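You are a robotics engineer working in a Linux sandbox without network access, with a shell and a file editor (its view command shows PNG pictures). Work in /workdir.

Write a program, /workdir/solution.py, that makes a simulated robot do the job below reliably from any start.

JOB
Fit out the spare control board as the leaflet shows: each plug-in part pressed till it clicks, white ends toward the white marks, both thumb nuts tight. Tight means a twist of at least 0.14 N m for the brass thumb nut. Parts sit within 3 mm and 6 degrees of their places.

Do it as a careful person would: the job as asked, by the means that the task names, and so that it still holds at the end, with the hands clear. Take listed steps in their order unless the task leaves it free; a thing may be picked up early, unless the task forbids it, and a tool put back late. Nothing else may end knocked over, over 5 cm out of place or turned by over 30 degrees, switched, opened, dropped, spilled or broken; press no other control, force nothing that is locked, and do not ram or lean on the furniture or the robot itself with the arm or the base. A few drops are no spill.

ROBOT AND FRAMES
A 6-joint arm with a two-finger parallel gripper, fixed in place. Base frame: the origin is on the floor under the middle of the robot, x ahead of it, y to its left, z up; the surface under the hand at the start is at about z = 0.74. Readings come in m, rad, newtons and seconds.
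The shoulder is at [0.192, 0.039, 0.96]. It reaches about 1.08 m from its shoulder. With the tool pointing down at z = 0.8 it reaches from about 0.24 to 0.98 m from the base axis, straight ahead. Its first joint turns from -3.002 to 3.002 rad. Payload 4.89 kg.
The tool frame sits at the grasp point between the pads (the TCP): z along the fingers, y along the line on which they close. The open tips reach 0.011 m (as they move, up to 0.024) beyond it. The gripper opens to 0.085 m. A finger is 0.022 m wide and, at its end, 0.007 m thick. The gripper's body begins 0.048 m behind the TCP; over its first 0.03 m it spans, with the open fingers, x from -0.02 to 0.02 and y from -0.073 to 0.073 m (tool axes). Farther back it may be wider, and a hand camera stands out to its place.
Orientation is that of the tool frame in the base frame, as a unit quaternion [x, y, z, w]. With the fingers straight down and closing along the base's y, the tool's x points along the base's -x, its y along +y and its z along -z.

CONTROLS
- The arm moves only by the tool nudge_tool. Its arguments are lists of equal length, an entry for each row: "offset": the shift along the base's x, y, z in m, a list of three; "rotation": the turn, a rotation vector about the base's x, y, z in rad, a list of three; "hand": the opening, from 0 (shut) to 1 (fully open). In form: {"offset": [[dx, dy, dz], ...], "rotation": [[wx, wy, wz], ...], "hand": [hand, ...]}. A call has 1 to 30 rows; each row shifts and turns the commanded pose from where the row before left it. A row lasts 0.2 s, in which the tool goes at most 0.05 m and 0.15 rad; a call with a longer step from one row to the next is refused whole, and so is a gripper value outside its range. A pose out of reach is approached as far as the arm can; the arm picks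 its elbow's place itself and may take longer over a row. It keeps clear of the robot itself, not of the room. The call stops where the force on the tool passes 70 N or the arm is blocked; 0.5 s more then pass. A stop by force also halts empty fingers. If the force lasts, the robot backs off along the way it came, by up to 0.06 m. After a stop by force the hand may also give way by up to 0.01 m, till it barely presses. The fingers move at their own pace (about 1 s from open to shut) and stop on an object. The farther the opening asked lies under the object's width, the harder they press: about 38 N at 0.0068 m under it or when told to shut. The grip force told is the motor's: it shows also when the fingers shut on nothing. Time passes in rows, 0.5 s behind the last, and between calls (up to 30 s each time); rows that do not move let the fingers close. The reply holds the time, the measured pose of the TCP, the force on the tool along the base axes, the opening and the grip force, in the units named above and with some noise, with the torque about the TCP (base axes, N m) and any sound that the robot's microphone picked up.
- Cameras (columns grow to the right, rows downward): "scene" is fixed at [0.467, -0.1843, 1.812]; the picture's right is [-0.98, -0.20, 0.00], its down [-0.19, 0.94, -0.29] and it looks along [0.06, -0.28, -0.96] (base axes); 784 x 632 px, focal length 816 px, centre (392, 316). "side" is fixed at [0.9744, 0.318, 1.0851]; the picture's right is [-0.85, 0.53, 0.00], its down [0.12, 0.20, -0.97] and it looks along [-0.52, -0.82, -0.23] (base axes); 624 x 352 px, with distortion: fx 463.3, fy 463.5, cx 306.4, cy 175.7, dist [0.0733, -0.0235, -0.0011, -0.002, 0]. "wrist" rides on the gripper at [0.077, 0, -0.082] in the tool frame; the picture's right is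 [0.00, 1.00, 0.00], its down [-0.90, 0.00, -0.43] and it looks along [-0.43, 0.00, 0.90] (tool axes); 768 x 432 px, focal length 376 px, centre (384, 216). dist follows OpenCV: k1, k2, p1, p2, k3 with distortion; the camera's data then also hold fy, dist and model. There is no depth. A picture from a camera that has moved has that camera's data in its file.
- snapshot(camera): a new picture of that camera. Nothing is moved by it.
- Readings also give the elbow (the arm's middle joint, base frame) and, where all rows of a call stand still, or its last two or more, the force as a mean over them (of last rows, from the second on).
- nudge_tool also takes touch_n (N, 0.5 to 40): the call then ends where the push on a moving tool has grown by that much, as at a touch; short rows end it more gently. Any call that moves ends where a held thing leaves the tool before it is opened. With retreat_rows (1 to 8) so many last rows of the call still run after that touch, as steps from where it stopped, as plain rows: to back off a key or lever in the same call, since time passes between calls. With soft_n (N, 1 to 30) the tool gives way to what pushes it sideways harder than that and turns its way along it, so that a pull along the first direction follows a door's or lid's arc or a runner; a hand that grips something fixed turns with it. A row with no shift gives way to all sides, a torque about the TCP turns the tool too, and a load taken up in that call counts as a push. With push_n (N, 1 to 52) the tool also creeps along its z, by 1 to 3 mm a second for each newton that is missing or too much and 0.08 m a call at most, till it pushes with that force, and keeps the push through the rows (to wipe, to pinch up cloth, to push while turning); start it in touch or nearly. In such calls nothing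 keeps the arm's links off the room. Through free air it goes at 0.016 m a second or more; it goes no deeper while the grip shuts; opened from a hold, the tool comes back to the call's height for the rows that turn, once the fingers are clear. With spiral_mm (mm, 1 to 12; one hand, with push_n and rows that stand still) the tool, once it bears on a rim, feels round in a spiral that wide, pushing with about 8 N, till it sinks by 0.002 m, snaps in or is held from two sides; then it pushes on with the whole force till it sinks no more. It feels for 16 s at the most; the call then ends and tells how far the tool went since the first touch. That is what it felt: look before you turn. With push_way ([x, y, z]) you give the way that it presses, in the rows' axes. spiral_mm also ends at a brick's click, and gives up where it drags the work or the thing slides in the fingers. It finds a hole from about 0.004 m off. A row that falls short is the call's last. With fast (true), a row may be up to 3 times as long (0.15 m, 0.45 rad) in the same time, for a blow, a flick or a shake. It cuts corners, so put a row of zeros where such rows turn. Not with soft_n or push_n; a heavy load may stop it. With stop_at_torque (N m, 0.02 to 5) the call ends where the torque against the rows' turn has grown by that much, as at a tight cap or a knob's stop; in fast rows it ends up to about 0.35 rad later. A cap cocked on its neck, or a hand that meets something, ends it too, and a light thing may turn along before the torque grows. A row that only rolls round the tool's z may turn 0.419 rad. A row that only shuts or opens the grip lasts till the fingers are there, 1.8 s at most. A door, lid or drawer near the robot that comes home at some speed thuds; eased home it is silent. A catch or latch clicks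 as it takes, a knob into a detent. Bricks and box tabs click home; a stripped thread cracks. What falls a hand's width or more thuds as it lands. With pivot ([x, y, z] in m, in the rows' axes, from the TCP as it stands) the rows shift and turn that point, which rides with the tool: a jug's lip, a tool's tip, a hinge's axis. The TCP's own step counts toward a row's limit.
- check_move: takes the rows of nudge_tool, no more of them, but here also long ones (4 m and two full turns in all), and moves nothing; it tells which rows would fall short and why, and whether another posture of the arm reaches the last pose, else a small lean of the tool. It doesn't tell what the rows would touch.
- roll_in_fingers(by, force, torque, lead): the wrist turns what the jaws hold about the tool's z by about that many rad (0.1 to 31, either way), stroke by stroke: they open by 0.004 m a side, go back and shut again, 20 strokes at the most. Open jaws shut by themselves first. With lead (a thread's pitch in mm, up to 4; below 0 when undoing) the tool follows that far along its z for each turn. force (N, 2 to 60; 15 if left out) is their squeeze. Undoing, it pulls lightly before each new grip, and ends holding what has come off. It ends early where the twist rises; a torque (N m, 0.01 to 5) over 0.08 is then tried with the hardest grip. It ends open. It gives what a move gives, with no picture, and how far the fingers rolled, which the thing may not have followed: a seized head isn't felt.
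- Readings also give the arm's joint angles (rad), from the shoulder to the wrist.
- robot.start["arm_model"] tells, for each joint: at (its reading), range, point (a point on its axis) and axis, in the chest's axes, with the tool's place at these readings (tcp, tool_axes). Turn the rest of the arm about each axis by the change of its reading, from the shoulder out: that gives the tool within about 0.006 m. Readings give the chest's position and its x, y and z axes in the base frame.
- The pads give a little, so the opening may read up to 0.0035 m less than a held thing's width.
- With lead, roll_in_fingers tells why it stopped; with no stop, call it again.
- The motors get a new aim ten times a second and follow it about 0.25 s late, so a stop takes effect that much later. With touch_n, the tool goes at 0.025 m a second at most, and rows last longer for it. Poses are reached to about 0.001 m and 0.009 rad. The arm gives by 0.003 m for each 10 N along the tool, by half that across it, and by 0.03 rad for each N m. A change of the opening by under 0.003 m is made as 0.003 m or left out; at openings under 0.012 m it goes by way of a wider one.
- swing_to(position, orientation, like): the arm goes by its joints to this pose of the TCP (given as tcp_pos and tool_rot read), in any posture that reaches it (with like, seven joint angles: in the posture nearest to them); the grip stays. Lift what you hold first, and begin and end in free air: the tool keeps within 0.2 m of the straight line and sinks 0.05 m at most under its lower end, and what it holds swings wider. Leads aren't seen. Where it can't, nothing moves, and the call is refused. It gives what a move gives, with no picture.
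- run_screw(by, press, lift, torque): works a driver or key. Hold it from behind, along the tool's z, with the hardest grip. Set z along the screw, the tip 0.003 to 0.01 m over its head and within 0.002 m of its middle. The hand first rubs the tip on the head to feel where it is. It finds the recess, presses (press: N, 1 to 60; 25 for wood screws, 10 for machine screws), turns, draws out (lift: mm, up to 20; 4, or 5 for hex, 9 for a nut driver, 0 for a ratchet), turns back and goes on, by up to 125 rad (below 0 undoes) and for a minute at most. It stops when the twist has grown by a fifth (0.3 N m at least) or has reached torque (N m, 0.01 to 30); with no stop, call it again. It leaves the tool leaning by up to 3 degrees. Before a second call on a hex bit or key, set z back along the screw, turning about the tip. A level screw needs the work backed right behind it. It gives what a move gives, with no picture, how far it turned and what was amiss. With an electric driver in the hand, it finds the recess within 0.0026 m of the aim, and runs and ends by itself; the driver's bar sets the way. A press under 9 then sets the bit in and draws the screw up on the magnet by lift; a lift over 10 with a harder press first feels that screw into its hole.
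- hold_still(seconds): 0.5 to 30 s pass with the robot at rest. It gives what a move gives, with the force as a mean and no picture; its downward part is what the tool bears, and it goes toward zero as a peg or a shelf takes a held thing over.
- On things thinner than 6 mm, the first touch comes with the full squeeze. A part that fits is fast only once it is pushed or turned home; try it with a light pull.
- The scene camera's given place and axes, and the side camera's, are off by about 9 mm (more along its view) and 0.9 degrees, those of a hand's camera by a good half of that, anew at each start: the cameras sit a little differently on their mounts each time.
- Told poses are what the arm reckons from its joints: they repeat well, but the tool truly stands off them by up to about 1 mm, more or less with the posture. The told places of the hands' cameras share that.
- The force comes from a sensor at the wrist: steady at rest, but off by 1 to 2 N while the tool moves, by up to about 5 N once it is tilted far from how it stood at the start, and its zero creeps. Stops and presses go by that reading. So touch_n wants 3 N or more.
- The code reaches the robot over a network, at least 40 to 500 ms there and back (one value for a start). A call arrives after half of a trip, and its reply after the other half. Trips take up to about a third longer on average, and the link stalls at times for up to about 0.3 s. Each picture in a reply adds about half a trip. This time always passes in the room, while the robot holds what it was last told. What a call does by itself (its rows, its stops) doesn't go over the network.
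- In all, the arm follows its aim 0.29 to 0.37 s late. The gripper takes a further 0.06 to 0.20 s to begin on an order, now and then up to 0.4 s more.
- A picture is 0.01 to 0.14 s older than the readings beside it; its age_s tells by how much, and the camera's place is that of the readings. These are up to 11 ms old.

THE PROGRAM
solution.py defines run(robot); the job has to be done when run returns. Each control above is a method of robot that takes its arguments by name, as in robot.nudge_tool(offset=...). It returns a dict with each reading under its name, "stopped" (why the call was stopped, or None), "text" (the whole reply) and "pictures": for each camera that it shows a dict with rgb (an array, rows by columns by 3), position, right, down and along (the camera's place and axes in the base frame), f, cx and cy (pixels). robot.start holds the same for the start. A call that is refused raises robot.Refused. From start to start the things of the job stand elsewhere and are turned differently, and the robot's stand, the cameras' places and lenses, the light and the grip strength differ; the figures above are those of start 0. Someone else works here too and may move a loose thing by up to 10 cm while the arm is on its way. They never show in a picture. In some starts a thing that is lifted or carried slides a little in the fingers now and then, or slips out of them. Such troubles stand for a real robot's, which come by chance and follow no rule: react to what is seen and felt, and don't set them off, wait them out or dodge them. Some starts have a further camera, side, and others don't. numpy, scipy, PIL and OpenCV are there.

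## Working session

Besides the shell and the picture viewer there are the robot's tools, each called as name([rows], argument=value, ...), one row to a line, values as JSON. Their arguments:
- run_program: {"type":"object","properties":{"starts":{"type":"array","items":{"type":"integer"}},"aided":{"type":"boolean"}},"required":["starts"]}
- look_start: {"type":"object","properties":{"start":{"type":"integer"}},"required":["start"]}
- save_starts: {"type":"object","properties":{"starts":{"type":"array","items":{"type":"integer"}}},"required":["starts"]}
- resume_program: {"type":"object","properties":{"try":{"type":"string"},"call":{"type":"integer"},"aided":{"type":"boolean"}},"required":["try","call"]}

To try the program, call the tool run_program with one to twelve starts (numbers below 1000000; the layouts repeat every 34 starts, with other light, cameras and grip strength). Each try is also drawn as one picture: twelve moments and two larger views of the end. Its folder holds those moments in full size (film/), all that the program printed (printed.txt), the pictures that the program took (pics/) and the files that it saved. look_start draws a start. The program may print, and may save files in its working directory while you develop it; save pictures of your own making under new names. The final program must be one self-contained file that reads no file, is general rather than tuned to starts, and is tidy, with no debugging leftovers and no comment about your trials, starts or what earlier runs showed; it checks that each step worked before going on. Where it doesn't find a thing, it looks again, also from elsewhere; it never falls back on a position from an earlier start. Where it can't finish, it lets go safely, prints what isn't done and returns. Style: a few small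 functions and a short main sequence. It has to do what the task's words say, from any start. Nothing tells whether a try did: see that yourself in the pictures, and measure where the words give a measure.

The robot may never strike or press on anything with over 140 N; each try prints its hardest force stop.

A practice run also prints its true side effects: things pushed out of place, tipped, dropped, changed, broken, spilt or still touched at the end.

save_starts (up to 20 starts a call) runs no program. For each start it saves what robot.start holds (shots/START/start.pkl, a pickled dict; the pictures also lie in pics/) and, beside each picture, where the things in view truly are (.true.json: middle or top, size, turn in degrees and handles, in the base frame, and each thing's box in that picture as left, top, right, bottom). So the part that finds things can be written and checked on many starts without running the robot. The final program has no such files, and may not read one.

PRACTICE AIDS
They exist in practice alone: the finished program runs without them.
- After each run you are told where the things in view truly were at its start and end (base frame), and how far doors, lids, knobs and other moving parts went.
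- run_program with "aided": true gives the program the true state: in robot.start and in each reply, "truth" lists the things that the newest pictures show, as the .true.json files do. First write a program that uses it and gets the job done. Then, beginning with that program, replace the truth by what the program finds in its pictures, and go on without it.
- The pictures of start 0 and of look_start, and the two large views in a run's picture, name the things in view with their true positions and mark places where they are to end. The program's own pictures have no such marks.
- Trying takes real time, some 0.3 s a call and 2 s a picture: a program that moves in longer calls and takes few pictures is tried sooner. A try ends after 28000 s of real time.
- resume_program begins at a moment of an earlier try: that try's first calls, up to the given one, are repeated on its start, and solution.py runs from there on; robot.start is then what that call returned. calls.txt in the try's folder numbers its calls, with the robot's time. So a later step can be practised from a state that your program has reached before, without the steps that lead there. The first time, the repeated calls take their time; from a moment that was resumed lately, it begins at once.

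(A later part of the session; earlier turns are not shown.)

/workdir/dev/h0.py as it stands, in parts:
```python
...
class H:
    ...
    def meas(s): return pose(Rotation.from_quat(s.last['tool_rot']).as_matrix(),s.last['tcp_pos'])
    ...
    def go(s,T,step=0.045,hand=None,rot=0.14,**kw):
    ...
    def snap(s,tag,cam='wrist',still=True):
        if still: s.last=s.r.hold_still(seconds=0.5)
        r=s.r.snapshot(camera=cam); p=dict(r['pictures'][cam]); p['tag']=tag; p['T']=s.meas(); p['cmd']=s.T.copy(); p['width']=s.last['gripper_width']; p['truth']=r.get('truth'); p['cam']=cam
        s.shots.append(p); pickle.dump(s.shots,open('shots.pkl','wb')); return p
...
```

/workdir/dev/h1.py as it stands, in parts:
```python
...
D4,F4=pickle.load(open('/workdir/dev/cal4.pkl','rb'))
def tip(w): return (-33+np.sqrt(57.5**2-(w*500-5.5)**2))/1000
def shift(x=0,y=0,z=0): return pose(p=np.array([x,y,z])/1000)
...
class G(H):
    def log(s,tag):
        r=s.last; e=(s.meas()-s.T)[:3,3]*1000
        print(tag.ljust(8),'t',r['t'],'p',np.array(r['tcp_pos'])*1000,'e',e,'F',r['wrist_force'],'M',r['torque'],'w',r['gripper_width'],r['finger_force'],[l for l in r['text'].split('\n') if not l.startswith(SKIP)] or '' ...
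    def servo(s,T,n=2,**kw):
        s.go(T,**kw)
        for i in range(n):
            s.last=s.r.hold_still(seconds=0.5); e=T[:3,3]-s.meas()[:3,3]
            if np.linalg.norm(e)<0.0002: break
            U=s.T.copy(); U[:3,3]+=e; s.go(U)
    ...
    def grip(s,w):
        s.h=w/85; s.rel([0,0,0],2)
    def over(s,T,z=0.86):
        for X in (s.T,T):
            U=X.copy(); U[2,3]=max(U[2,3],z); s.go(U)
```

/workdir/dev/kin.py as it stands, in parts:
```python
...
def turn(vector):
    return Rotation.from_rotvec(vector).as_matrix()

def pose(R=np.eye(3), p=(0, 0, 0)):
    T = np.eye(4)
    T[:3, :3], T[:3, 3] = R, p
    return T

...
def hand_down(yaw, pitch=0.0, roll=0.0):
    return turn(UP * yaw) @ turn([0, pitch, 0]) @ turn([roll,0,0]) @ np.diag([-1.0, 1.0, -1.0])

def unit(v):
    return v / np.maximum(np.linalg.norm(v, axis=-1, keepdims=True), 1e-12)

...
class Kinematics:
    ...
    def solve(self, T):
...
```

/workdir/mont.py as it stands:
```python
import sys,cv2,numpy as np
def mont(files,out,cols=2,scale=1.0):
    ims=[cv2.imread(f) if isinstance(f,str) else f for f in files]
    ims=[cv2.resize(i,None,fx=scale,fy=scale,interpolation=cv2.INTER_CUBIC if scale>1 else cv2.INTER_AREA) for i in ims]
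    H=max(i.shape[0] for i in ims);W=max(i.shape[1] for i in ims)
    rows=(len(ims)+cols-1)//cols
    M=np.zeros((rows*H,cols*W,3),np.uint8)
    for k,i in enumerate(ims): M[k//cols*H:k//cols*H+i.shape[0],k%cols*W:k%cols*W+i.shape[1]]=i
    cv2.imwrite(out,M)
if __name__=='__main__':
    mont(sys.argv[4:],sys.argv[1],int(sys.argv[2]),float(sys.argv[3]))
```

```bash
cd /workdir/dev; cat >> h1.py <<'E'
def grasp(c,yaw,pitch,w):
    R=hand_down(np.radians(yaw),np.radians(pitch)); return pose(R,np.array(c)/1000-R[:,2]*tip(w/1000))
def mk(x,z,p):
    x=unit(np.array(x,float)); z=unit(np.array(z,float)); x=unit(x-z*(x@z)); return pose(np.c_[x,np.cross(z,x),z],p)
def pick(h,T,w,touch=False,tag=''):
    print('q',h.k.solve(T)); h.grip(w); h.over(T,0.85); h.servo(shift(z=25)@T); h.snap(tag+'pre'); h.rel([0,0,-17],2)
    e=(T-h.meas())[:3,3]*1000
    if touch: h.rel([e[0],e[1],e[2]-3],10,touch_n=4); h.log('touch'); h.rel([0,0,0.8])
    else: h.rel(e,2)
    h.log('down'); print('  miss',(h.meas()-T)[:3,3]*1000); h.grip(0); h.log('grip'); h.rel([0,0,40],2); h.snap(tag+'hold'); h.log('lift')
def place(h,T,w):
    print('q',h.k.solve(T)); h.over(T,0.85); h.go(shift(z=10)@T); h.snap('preplace'); h.rel([0,0,-14],14,touch_n=3); h.log('placed'); print('  miss',(h.meas()-T)[:3,3]*1000); h.grip(w); h.rel([0,0,40],3); h.snap('placed')
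def insert(h,T,w,off=(0,0),n=22,F=30):
    print('q',h.k.solve(T)); h.over(T,0.86); h.servo(shift(z=14)@T); h.snap('hover'); h.rel([0,0,-5],2)
    for z in (6,3,1.5):
        e=(T-h.meas())[:3,3]*1000; h.rel([e[0]+off[0],e[1]+off[1],e[2]+z],2); print('  miss',(h.meas()-T)[:3,3]*1000)
    f0=np.array(h.last['wrist_force'])
    for i in range(n):
        h.rel([0,0,-1.5]); f=np.array(h.last['wrist_force'])-f0; print('   in',(h.meas()-T)[:3,3]*1000,f,'snap' if 'heard' in h.last['text'] else '')
        if f[2]>F or 'heard' in h.last['text']: break
    h.snap('in'); h.grip(w); h.log('open'); h.rel([0,0,40],3); h.snap('done')
E
cat > ../solution.py <<'E'
import sys; sys.path.insert(0,'/workdir/dev')
from h1 import *
def run(robot):
    h=G(robot)
    # driver
    P=mk([0.036,-0.084,0.996],[0.3827,-0.9193,-0.0917],[0.4251,0.4016,0.7496])
    g=grasp([-1.75,0,12],0,70,23)
    pick(h,P@g,34,tag='d')
    U=pose(turn(UP*np.radians(90)),[0.36,0.22,0.74])
    place(h,U@g,34)
    g=grasp([0,0,7],90,0,17)
    pick(h,U@g,27,tag='d')
    insert(h,F4@shift(-57,42,20.6)@g,26)
    # fuse
    P=mk([0.0,0,1],[-0.8786,0.4757,0.045],[0.5222,0.1656,0.7416])
    s,c=np.sin(np.radians(33)),np.cos(np.radians(33))
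    g=grasp([-1.9+11*c,0,14-11*s],180,-33,19)
    print(h.k.solve(P@g))
    g0=grasp([-2,0,13],0,90,19); g0=P@g0; g0[:3,:3]=hand_down(np.arctan2(-g0[0,1],g0[1,1]))
    pick(h,g0,28,touch=True,tag='f')
    rel=inv(P)@g0
    U=mk([0.0,0,1],[0,-1,0.045],[0.36,0.22,0.7416])
    place(h,U@rel,28)
    pick(h,U@g,28,touch=True,tag='f')
    insert(h,F4@shift(110,-34.2,20.6)@g,28)
E
```

```text
(no output)
```

run_program(starts=[4], aided=true)

```text
start 4: the program ran to its end; ended at 184 s after 141 calls; force stops 0; side effects: none; picture: runs/008_start4/film.png
truly, at the start (base frame, m): vented hood middle [0.564, 0.017, 0.767], turned -3.0 degrees; stepper driver middle [0.43, 0.39, 0.748], turned -67.0 degrees; stepper driver middle [0.615, 0.516, 0.751], turned 84.0 degrees; stepper driver middle [0.483, 0.462, 0.748], turned 152.0 degrees; stepper driver middle [0.79, 0.508, 0.748], turned -1.0 degrees; processor module middle [0.407, 0.593, 0.748], turned -93.0 degrees; orange relay middle [0.601, 0.697, 0.748], turned 75.0 degrees; orange relay middle [0.364, 0.399, 0.748], turned -132.0 degrees; red fuse middle [0.505, 0.256, 0.742], turned -169.0 degrees; blue fuse middle [0.56, 0.164, 0.742], turned 171.0 degrees; yellow fuse middle [0.514, 0.17, 0.742], turned -29.0 degrees; brass thumb nut middle [0.452, 0.307, 0.747], turned -75.0 degrees; brass thumb nut middle [0.443, 0.158, 0.747], turned -61.0 degrees; fuse and hood holder middle [0.566, 0.046, 0.756], turned -93.0 degrees; bar towel middle [0.743, -0.162, 0.76], its own corners [[0.703, -0.045, 0.741], [0.785, -0.121, 0.741], [0.737, -0.251, 0.741], [0.626, -0.198, 0.743]], 27% lying open; control board leaflet middle [0.863, 0.256, 0.873], turned -95.0 degrees
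truly, at the end (base frame, m): vented hood middle [0.564, 0.017, 0.767], turned -3.0 degrees; stepper driver middle [0.649, 0.397, 0.768], turned -90.0 degrees; stepper driver middle [0.615, 0.516, 0.751], turned 84.0 degrees; stepper driver middle [0.483, 0.462, 0.748], turned 152.0 degrees; stepper driver middle [0.79, 0.508, 0.748], turned -1.0 degrees; processor module middle [0.407, 0.593, 0.748], turned -93.0 degrees; orange relay middle [0.601, 0.697, 0.748], turned 75.0 degrees; orange relay middle [0.364, 0.399, 0.748], turned -132.0 degrees; red fuse middle [0.505, 0.256, 0.742], turned -169.0 degrees; blue fuse middle [0.56, 0.164, 0.742], turned 171.0 degrees; yellow fuse middle [0.573, 0.23, 0.764], turned -90.0 degrees; brass thumb nut middle [0.452, 0.307, 0.747], turned -75.0 degrees; brass thumb nut middle [0.443, 0.158, 0.747], turned -61.0 degrees; fuse and hood holder middle [0.566, 0.046, 0.756], turned -93.0 degrees; control board leaflet middle [0.863, 0.256, 0.873], turned -95.0 degrees; module holder middle [0.602, 0.58, 0.747], turned -90.0 degrees
 w 0.0265 0.0 ['mean force: [-0.16, -0.46, 0.54]']
[ 0.44  0.89  2.38  3.96  2.28 -2.47]
q [0.08 0.42 2.21 2.63 1.57 0.58]
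touch    t 105.3 p [511.9 171.6 763.9] e [0. 0. 0.] F [-0.3, 0.3, 0.2] M [-0.05, -0.03, 0.0] w 0.0265 0.2 ["stopped in row 10: the force on the tool changed by as much as was asked; the commanded pose now lies on the row's line, as far along as the tool got"]
down     t 106.3 p [511.9 171.7 764.8] e [0.  0.1 0.1] F [0.2, -0.1, -0.4] M [0.0, 0.03, -0.01] w 0.0265 0.0 
  miss [0.24 0.4  0.28]
grip     t 107.9 p [512.  171.7 764.9] e [0.1 0.1 0.2] F [0.3, 0.0, -0.7] M [-0.02, 0.05, -0.01] w 0.0192 38.0 ['mean force: [0.1, -0.01, -0.53]']
lift     t 110.3 p [511.9 171.7 805. ] e [0.  0.1 0.3] F [-0.2, -0.3, -1.1] M [0.02, -0.01, -0.01] w 0.0192 37.8 ['mean force: [-0.01, -0.05, -0.83]']
q [ 0.23  0.24  2.54  2.78  1.57 -1.34]
placed   t 121.5 p [360.2 207.4 764.9] e [0. 0. 0.] F [0.0, -0.2, 0.2] M [0.03, 0.01, 0.01] w 0.0192 37.5 ["stopped in row 12: the force on the tool changed by as much as was asked; the commanded pose now lies on the row's line, as far along as the tool got"]
  miss [ 0.2  -0.62  0.38]
q [-0.48  0.41  2.69  2.53  0.76  0.84]
touch    t 144.9 p [360.1 192.6 762.8] e [0. 0. 0.] F [1.2, 0.3, 1.5] M [-0.17, 0.12, 0.14] w 0.0281 0.0 ["stopped in row 10: the force on the tool changed by as much as was asked; the commanded pose now lies on the row's line, as far along as the tool got"]
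down     t 145.9 p [360.1 192.5 763.9] e [ 0.  -0.1  0.3] F [1.4, 0.3, 0.5] M [-0.15, 0.12, 0.16] w 0.0281 0.0 
  miss [ 0.1  -0.01  0.45]
grip     t 147.8 p [360.1 192.5 764. ] e [ 0.  -0.1  0.4] F [1.4, 0.2, 1.2] M [-0.15, 0.12, 0.16] w 0.0192 38.2 ['mean force: [1.36, 0.11, 1.0]']
lift     t 150.2 p [360.  192.2 803.3] e [-0.1 -0.4 -0.3] F [1.1, 0.2, 0.1] M [-0.09, 0.1, 0.12] w 0.0192 37.3 ['mean force: [1.21, 0.16, -0.02]']
q [-0.11  0.49  2.11  2.53  1.   -1.7 ]
  miss [-0.43  0.24  6.19]
  miss [-0.03 -0.66  2.99]
  miss [-0.63  0.24  1.39]
   in [ 0.37 -0.16  0.39] [ 0.5 -0.8  1.1] 
   in [ 0.27 -0.06 -0.61] [-0.2 -0.2  3.3] 
   in [ 0.37 -0.26 -1.21] [-0.7 -0.1  5.5] 
   in [ 0.47 -0.36 -1.61] [-0.8  0.2  8.3] 
   in [ 0.37 -0.36 -1.71] [-0.6 -1.8 11.1] 
   in [ 0.37 -0.36 -2.11] [-3.3 -0.1 16.6] 
   in [ 0.17 -0.36 -3.91] [-1.1 -1.4 14.3] 
   in [ 0.07 -0.46 -6.71] [-1.3  0.6 12.3] snap
open     t 180.7 p [573.  208.9 782.2] e [ 1.1  -1.63  3.85] F [0.9, 0.2, 0.7] M [-0.12, 0.11, 0.06] w 0.0281 0.0 ['mean force: [0.79, -0.15, 0.83]']
```

```bash
cd /workdir; head -32 runs/008_start4/printed.txt | sed 's/ M \[[^]]*\]//; s/\["stop.*//' | cut -c1-170; python3 - <<'E'
import pickle,cv2,numpy as np
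from mont import mont
S=pickle.load(open('runs/008_start4/shots.pkl','rb'))
ims=[]
for p in S:
    im=cv2.resize(p['rgb'][130:400,240:570,::-1],None,fx=1.1,fy=1.1); cv2.putText(im,p['tag'],(5,20),0,.6,(0,255,255),2); ims.append(im)
mont(ims,'tmp/a.png',5)
E
```

```text
q [ 0.33  0.49  2.16  2.62  1.13 -1.64]
down     t 16.3 p [434.2 380.6 769.3] e [ 0.64 -0.78 -0.42] F [0.7, 0.2, 0.5] w 0.0343 0.0 
  miss [ 0.58 -0.6   0.67]
grip     t 17.9 p [434.1 380.6 769.3] e [ 0.54 -0.78 -0.42] F [0.6, 0.4, 0.5] w 0.0227 37.9 ['mean force: [0.62, 0.36, 0.45]']
lift     t 20.3 p [433.6 380.7 809. ] e [ 0.04 -0.68 -0.72] F [0.9, 0.2, -0.3] w 0.0227 37.9 ['mean force: [0.73, -0.11, -0.33]']
q [ 0.76  0.76  1.85  1.52  2.32 -0.35]
placed   t 30.6 p [359.6 240.6 761.4] e [0. 0. 0.] F [-1.2, 1.2, -0.9] w 0.0227 37.4 
  miss [-0.4  -0.38  1.13]
q [ 0.26  0.22  2.52  2.74  1.57 -2.88]
down     t 50.9 p [360.9 219.9 771.5] e [-0.4  -0.5  -0.19] F [0.1, 0.3, -0.3] w 0.0267 0.0 
  miss [ 0.9  -0.1   0.08]
grip     t 52.7 p [360.8 219.9 771.5] e [-0.5  -0.5  -0.19] F [-0.2, 0.2, -0.1] w 0.0165 38.1 ['mean force: [-0.04, 0.15, -0.3]']
lift     t 55.1 p [360.3 219.8 811.1] e [-1.   -0.6  -0.59] F [-0.2, -0.1, -1.0] w 0.0165 37.8 ['mean force: [-0.11, 0.05, -0.92]']
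q [0.4  0.74 1.49 2.23 1.57 0.4 ]
  miss [-0.49 -0.52  5.83]
  miss [-0.09  1.08  3.33]
  miss [-0.09 -0.42  1.23]
   in [-0.29 -0.32 -0.37] [ 0.1 -0.3  0.2] 
   in [-0.29 -0.42 -0.77] [-0.3 -0.3  1.7] 
   in [-0.39 -0.32 -0.87] [-1.  -0.8  5.1] 
   in [-0.79  0.08 -1.57] [-5.1 -0.4  8.6] 
   in [-0.69  0.08 -2.07] [-6.1 -0.7 11.1] 
   in [-0.89  0.28 -3.17] [-6.4 -0.9 12.1] 
   in [-0.89  0.28 -3.57] [-6.7 -1.1 14.1] 
   in [-0.79  0.08 -4.07] [-7.3 -1.1 16. ] 
   in [-0.99  0.48 -6.67] [-6.8 -0.8 13.9] snap
open     t 87.0 p [648.  397.4 786. ] e [-2.36  0.71  5.79] F [-0.1, -0.6, 0.4] w 0.0265 0.0 ['mean force: [-0.16, -0.46, 0.54]']
[ 0.44  0.89  2.38  3.96  2.28 -2.47]
q [0.08 0.42 2.21 2.63 1.57 0.58]
touch    t 105.3 p [511.9 171.6 763.9] e [0. 0. 0.] F [-0.3, 0.3, 0.2] w 0.0265 0.2 
down     t 106.3 p [511.9 171.7 764.8] e [0.  0.1 0.1] F [0.2, -0.1, -0.4] w 0.0265 0.0 
  miss [0.24 0.4  0.28]
```

View /workdir/tmp/a.png

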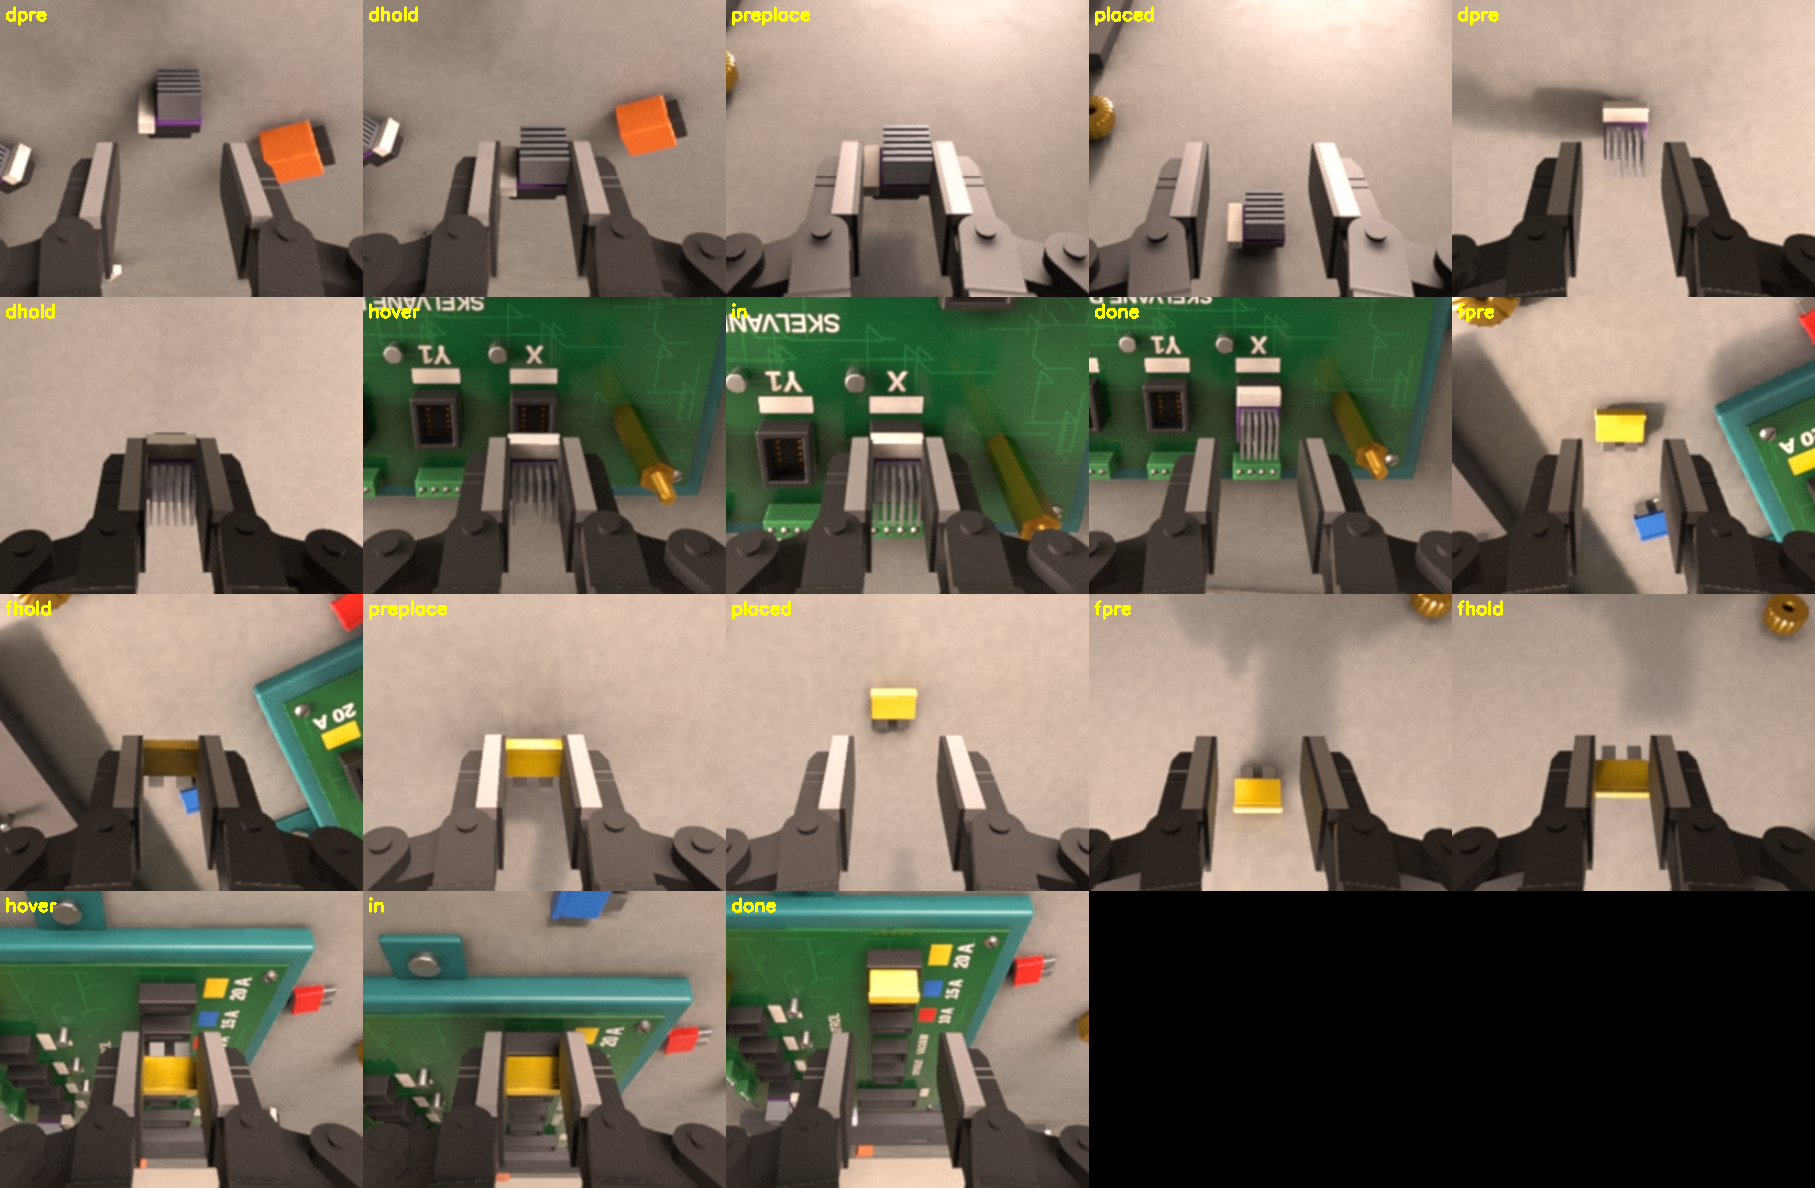

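```bash
cd /workdir; ls; ls dev runs; cat dev/kin.py; cat dev/h1.py; cat solution.py
```

```text
dev
mont.py
pics
runs
shots
solution.py
start0
tmp
dev:
__pycache__
ba.py
cal4.pkl
dims.py
fit2.py
fitboard.py
fitparts.py
h0.py
h1.py
kin.py
rect.py

runs:
002_start1
004_start1
005_start4
006_start4
007_start4
008_start4
import numpy as np
from scipy.spatial.transform import Rotation
UP = np.array([0.0, 0.0, 1.0])

def turn(vector):
    return Rotation.from_rotvec(vector).as_matrix()

def pose(R=np.eye(3), p=(0, 0, 0)):
    T = np.eye(4)
    T[:3, :3], T[:3, 3] = R, p
    return T

def inv(T):
    return np.linalg.inv(T)

def hand_down(yaw, pitch=0.0, roll=0.0):
    return turn(UP * yaw) @ turn([0, pitch, 0]) @ turn([roll,0,0]) @ np.diag([-1.0, 1.0, -1.0])

def unit(v):
    return v / np.maximum(np.linalg.norm(v, axis=-1, keepdims=True), 1e-12)

def dot(a,b):
    return (a*b).sum(-1)

class Kinematics:
    def __init__(self, start):
        model = start["arm_model"]
        points = np.array(model["point"]) + start["chest position"]
        side = np.array(model["axis"][1])
        span = lambda a, b: np.linalg.norm(np.cross(points[b] - points[a], side))
        self.base = points[0]
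        self.upper, self.fore = span(1, 3), span(3, 4)
        self.offset = (points[5] - points[0]) @ side
        tool_z = np.array(model["tool_axes"][2])
        reach = np.array(model["tcp"]) + start["chest position"] - points[5]
        self.hand = reach @ tool_z
        self.wrist = np.linalg.norm(reach - self.hand * tool_z)
        self.limits = np.delete(model["range"], 2, axis=0)

    def solve(self, T):
        x, z = T[..., :3, 0], T[..., :3, 2]
        centre = T[..., :3, 3] - self.hand * z - self.base
        radius = np.hypot(centre[..., 0], centre[..., 1])
        q1 = np.arctan2(centre[..., 1], centre[..., 0]) - np.arcsin(np.minimum(self.offset / radius, 1))
        out = np.stack([np.cos(q1), np.sin(q1), 0 * q1], -1)
        side = np.cross(UP, out)
        link = unit(np.cross(z, side))
        q5 = np.arccos(np.clip(dot(z, side), -1, 1))
        q6 = np.arctan2(dot(np.cross(-link, x), z), dot(-link, x))
        wrist = centre - self.wrist * link
        r, h = dot(wrist, out), wrist[..., 2]
        bend = (r * r + h * h - self.upper ** 2 - self.fore ** 2) / (2 * self.upper * self.fore)
        q3 = np.arccos(np.clip(bend, -1, 1))
        q2 = np.arctan2(r, h) - np.arctan2(self.fore * np.sin(q3), self.upper + self.fore * np.cos(q3))
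        q4 = q2 + q3 + np.arctan2(link[..., 2], dot(link, out))
        return np.stack([q1, q2, q3, q4, q5, q6], -1)
from h0 import *
np.set_printoptions(precision=2,suppress=True,linewidth=160)
D4,F4=pickle.load(open('/workdir/dev/cal4.pkl','rb'))
def tip(w): return (-33+np.sqrt(57.5**2-(w*500-5.5)**2))/1000
def shift(x=0,y=0,z=0): return pose(p=np.array([x,y,z])/1000)
def rot(a,deg): return pose(turn(np.eye(3)['xyz'.index(a)]*np.radians(deg)))
FLIP=pose(np.diag([-1.,1,-1]))
SKIP=('t:','tcp_pos','tool_rot','wrist_force','torque:','gripper_w','finger_f','joint','elbow','chest')
class G(H):
    def log(s,tag):
        r=s.last; e=(s.meas()-s.T)[:3,3]*1000
        print(tag.ljust(8),'t',r['t'],'p',np.array(r['tcp_pos'])*1000,'e',e,'F',r['wrist_force'],'M',r['torque'],'w',r['gripper_width'],r['finger_force'],[l for l in r['text'].split('\n') if not l.startswith(SKIP)] or '')
    def servo(s,T,n=2,**kw):
        s.go(T,**kw)
        for i in range(n):
            s.last=s.r.hold_still(seconds=0.5); e=T[:3,3]-s.meas()[:3,3]
            if np.linalg.norm(e)<0.0002: break
            U=s.T.copy(); U[:3,3]+=e; s.go(U)
    def rel(s,d,n=1,**kw):
        d=np.array(d)/1000
        s.last=s.r.nudge_tool(offset=[list(d/n)]*n,rotation=[[0,0,0]]*n,hand=[s.h]*n,**kw); s.T[:3,3]+=d
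        if s.last['stopped'] or kw.get('push_n'): s.T=s.meas()
        return s.last
    def grip(s,w):
        s.h=w/85; s.rel([0,0,0],2)
    def over(s,T,z=0.86):
        for X in (s.T,T):
            U=X.copy(); U[2,3]=max(U[2,3],z); s.go(U)
def grasp(c,yaw,pitch,w):
    R=hand_down(np.radians(yaw),np.radians(pitch)); return pose(R,np.array(c)/1000-R[:,2]*tip(w/1000))
def mk(x,z,p):
    x=unit(np.array(x,float)); z=unit(np.array(z,float)); x=unit(x-z*(x@z)); return pose(np.c_[x,np.cross(z,x),z],p)
def pick(h,T,w,touch=False,tag=''):
    print('q',h.k.solve(T)); h.grip(w); h.over(T,0.85); h.servo(shift(z=25)@T); h.snap(tag+'pre'); h.rel([0,0,-17],2)
    e=(T-h.meas())[:3,3]*1000
    if touch: h.rel([e[0],e[1],e[2]-3],10,touch_n=4); h.log('touch'); h.rel([0,0,0.8])
    else: h.rel(e,2)
    h.log('down'); print('  miss',(h.meas()-T)[:3,3]*1000); h.grip(0); h.log('grip'); h.rel([0,0,40],2); h.snap(tag+'hold'); h.log('lift')
def place(h,T,w):
    print('q',h.k.solve(T)); h.over(T,0.85); h.go(shift(z=10)@T); h.snap('preplace'); h.rel([0,0,-14],14,touch_n=3); h.log('placed'); print('  miss',(h.meas()-T)[:3,3]*1000); h.grip(w); h.rel([0,0,40],3); h.snap('placed')
def insert(h,T,w,off=(0,0),n=22,F=30):
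    print('q',h.k.solve(T)); h.over(T,0.86); h.servo(shift(z=14)@T); h.snap('hover'); h.rel([0,0,-5],2)
    for z in (6,3,1.5):
        e=(T-h.meas())[:3,3]*1000; h.rel([e[0]+off[0],e[1]+off[1],e[2]+z],2); print('  miss',(h.meas()-T)[:3,3]*1000)
    f0=np.array(h.last['wrist_force'])
    for i in range(n):
        h.rel([0,0,-1.5]); f=np.array(h.last['wrist_force'])-f0; print('   in',(h.meas()-T)[:3,3]*1000,f,'snap' if 'heard' in h.last['text'] else '')
        if f[2]>F or 'heard' in h.last['text']: break
    h.snap('in'); h.grip(w); h.log('open'); h.rel([0,0,40],3); h.snap('done')
import sys; sys.path.insert(0,'/workdir/dev')
from h1 import *
def run(robot):
    h=G(robot)
    # driver
    P=mk([0.036,-0.084,0.996],[0.3827,-0.9193,-0.0917],[0.4251,0.4016,0.7496])
    g=grasp([-1.75,0,12],0,70,23)
    pick(h,P@g,34,tag='d')
    U=pose(turn(UP*np.radians(90)),[0.36,0.22,0.74])
    place(h,U@g,34)
    g=grasp([0,0,7],90,0,17)
    pick(h,U@g,27,tag='d')
    insert(h,F4@shift(-57,42,20.6)@g,26)
    # fuse
    P=mk([0.0,0,1],[-0.8786,0.4757,0.045],[0.5222,0.1656,0.7416])
    s,c=np.sin(np.radians(33)),np.cos(np.radians(33))
    g=grasp([-1.9+11*c,0,14-11*s],180,-33,19)
    print(h.k.solve(P@g))
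    g0=grasp([-2,0,13],0,90,19); g0=P@g0; g0[:3,:3]=hand_down(np.arctan2(-g0[0,1],g0[1,1]))
    pick(h,g0,28,touch=True,tag='f')
    rel=inv(P)@g0
    U=mk([0.0,0,1],[0,-1,0.045],[0.36,0.22,0.7416])
    place(h,U@rel,28)
    pick(h,U@g,28,touch=True,tag='f')
    insert(h,F4@shift(110,-34.2,20.6)@g,28)
```

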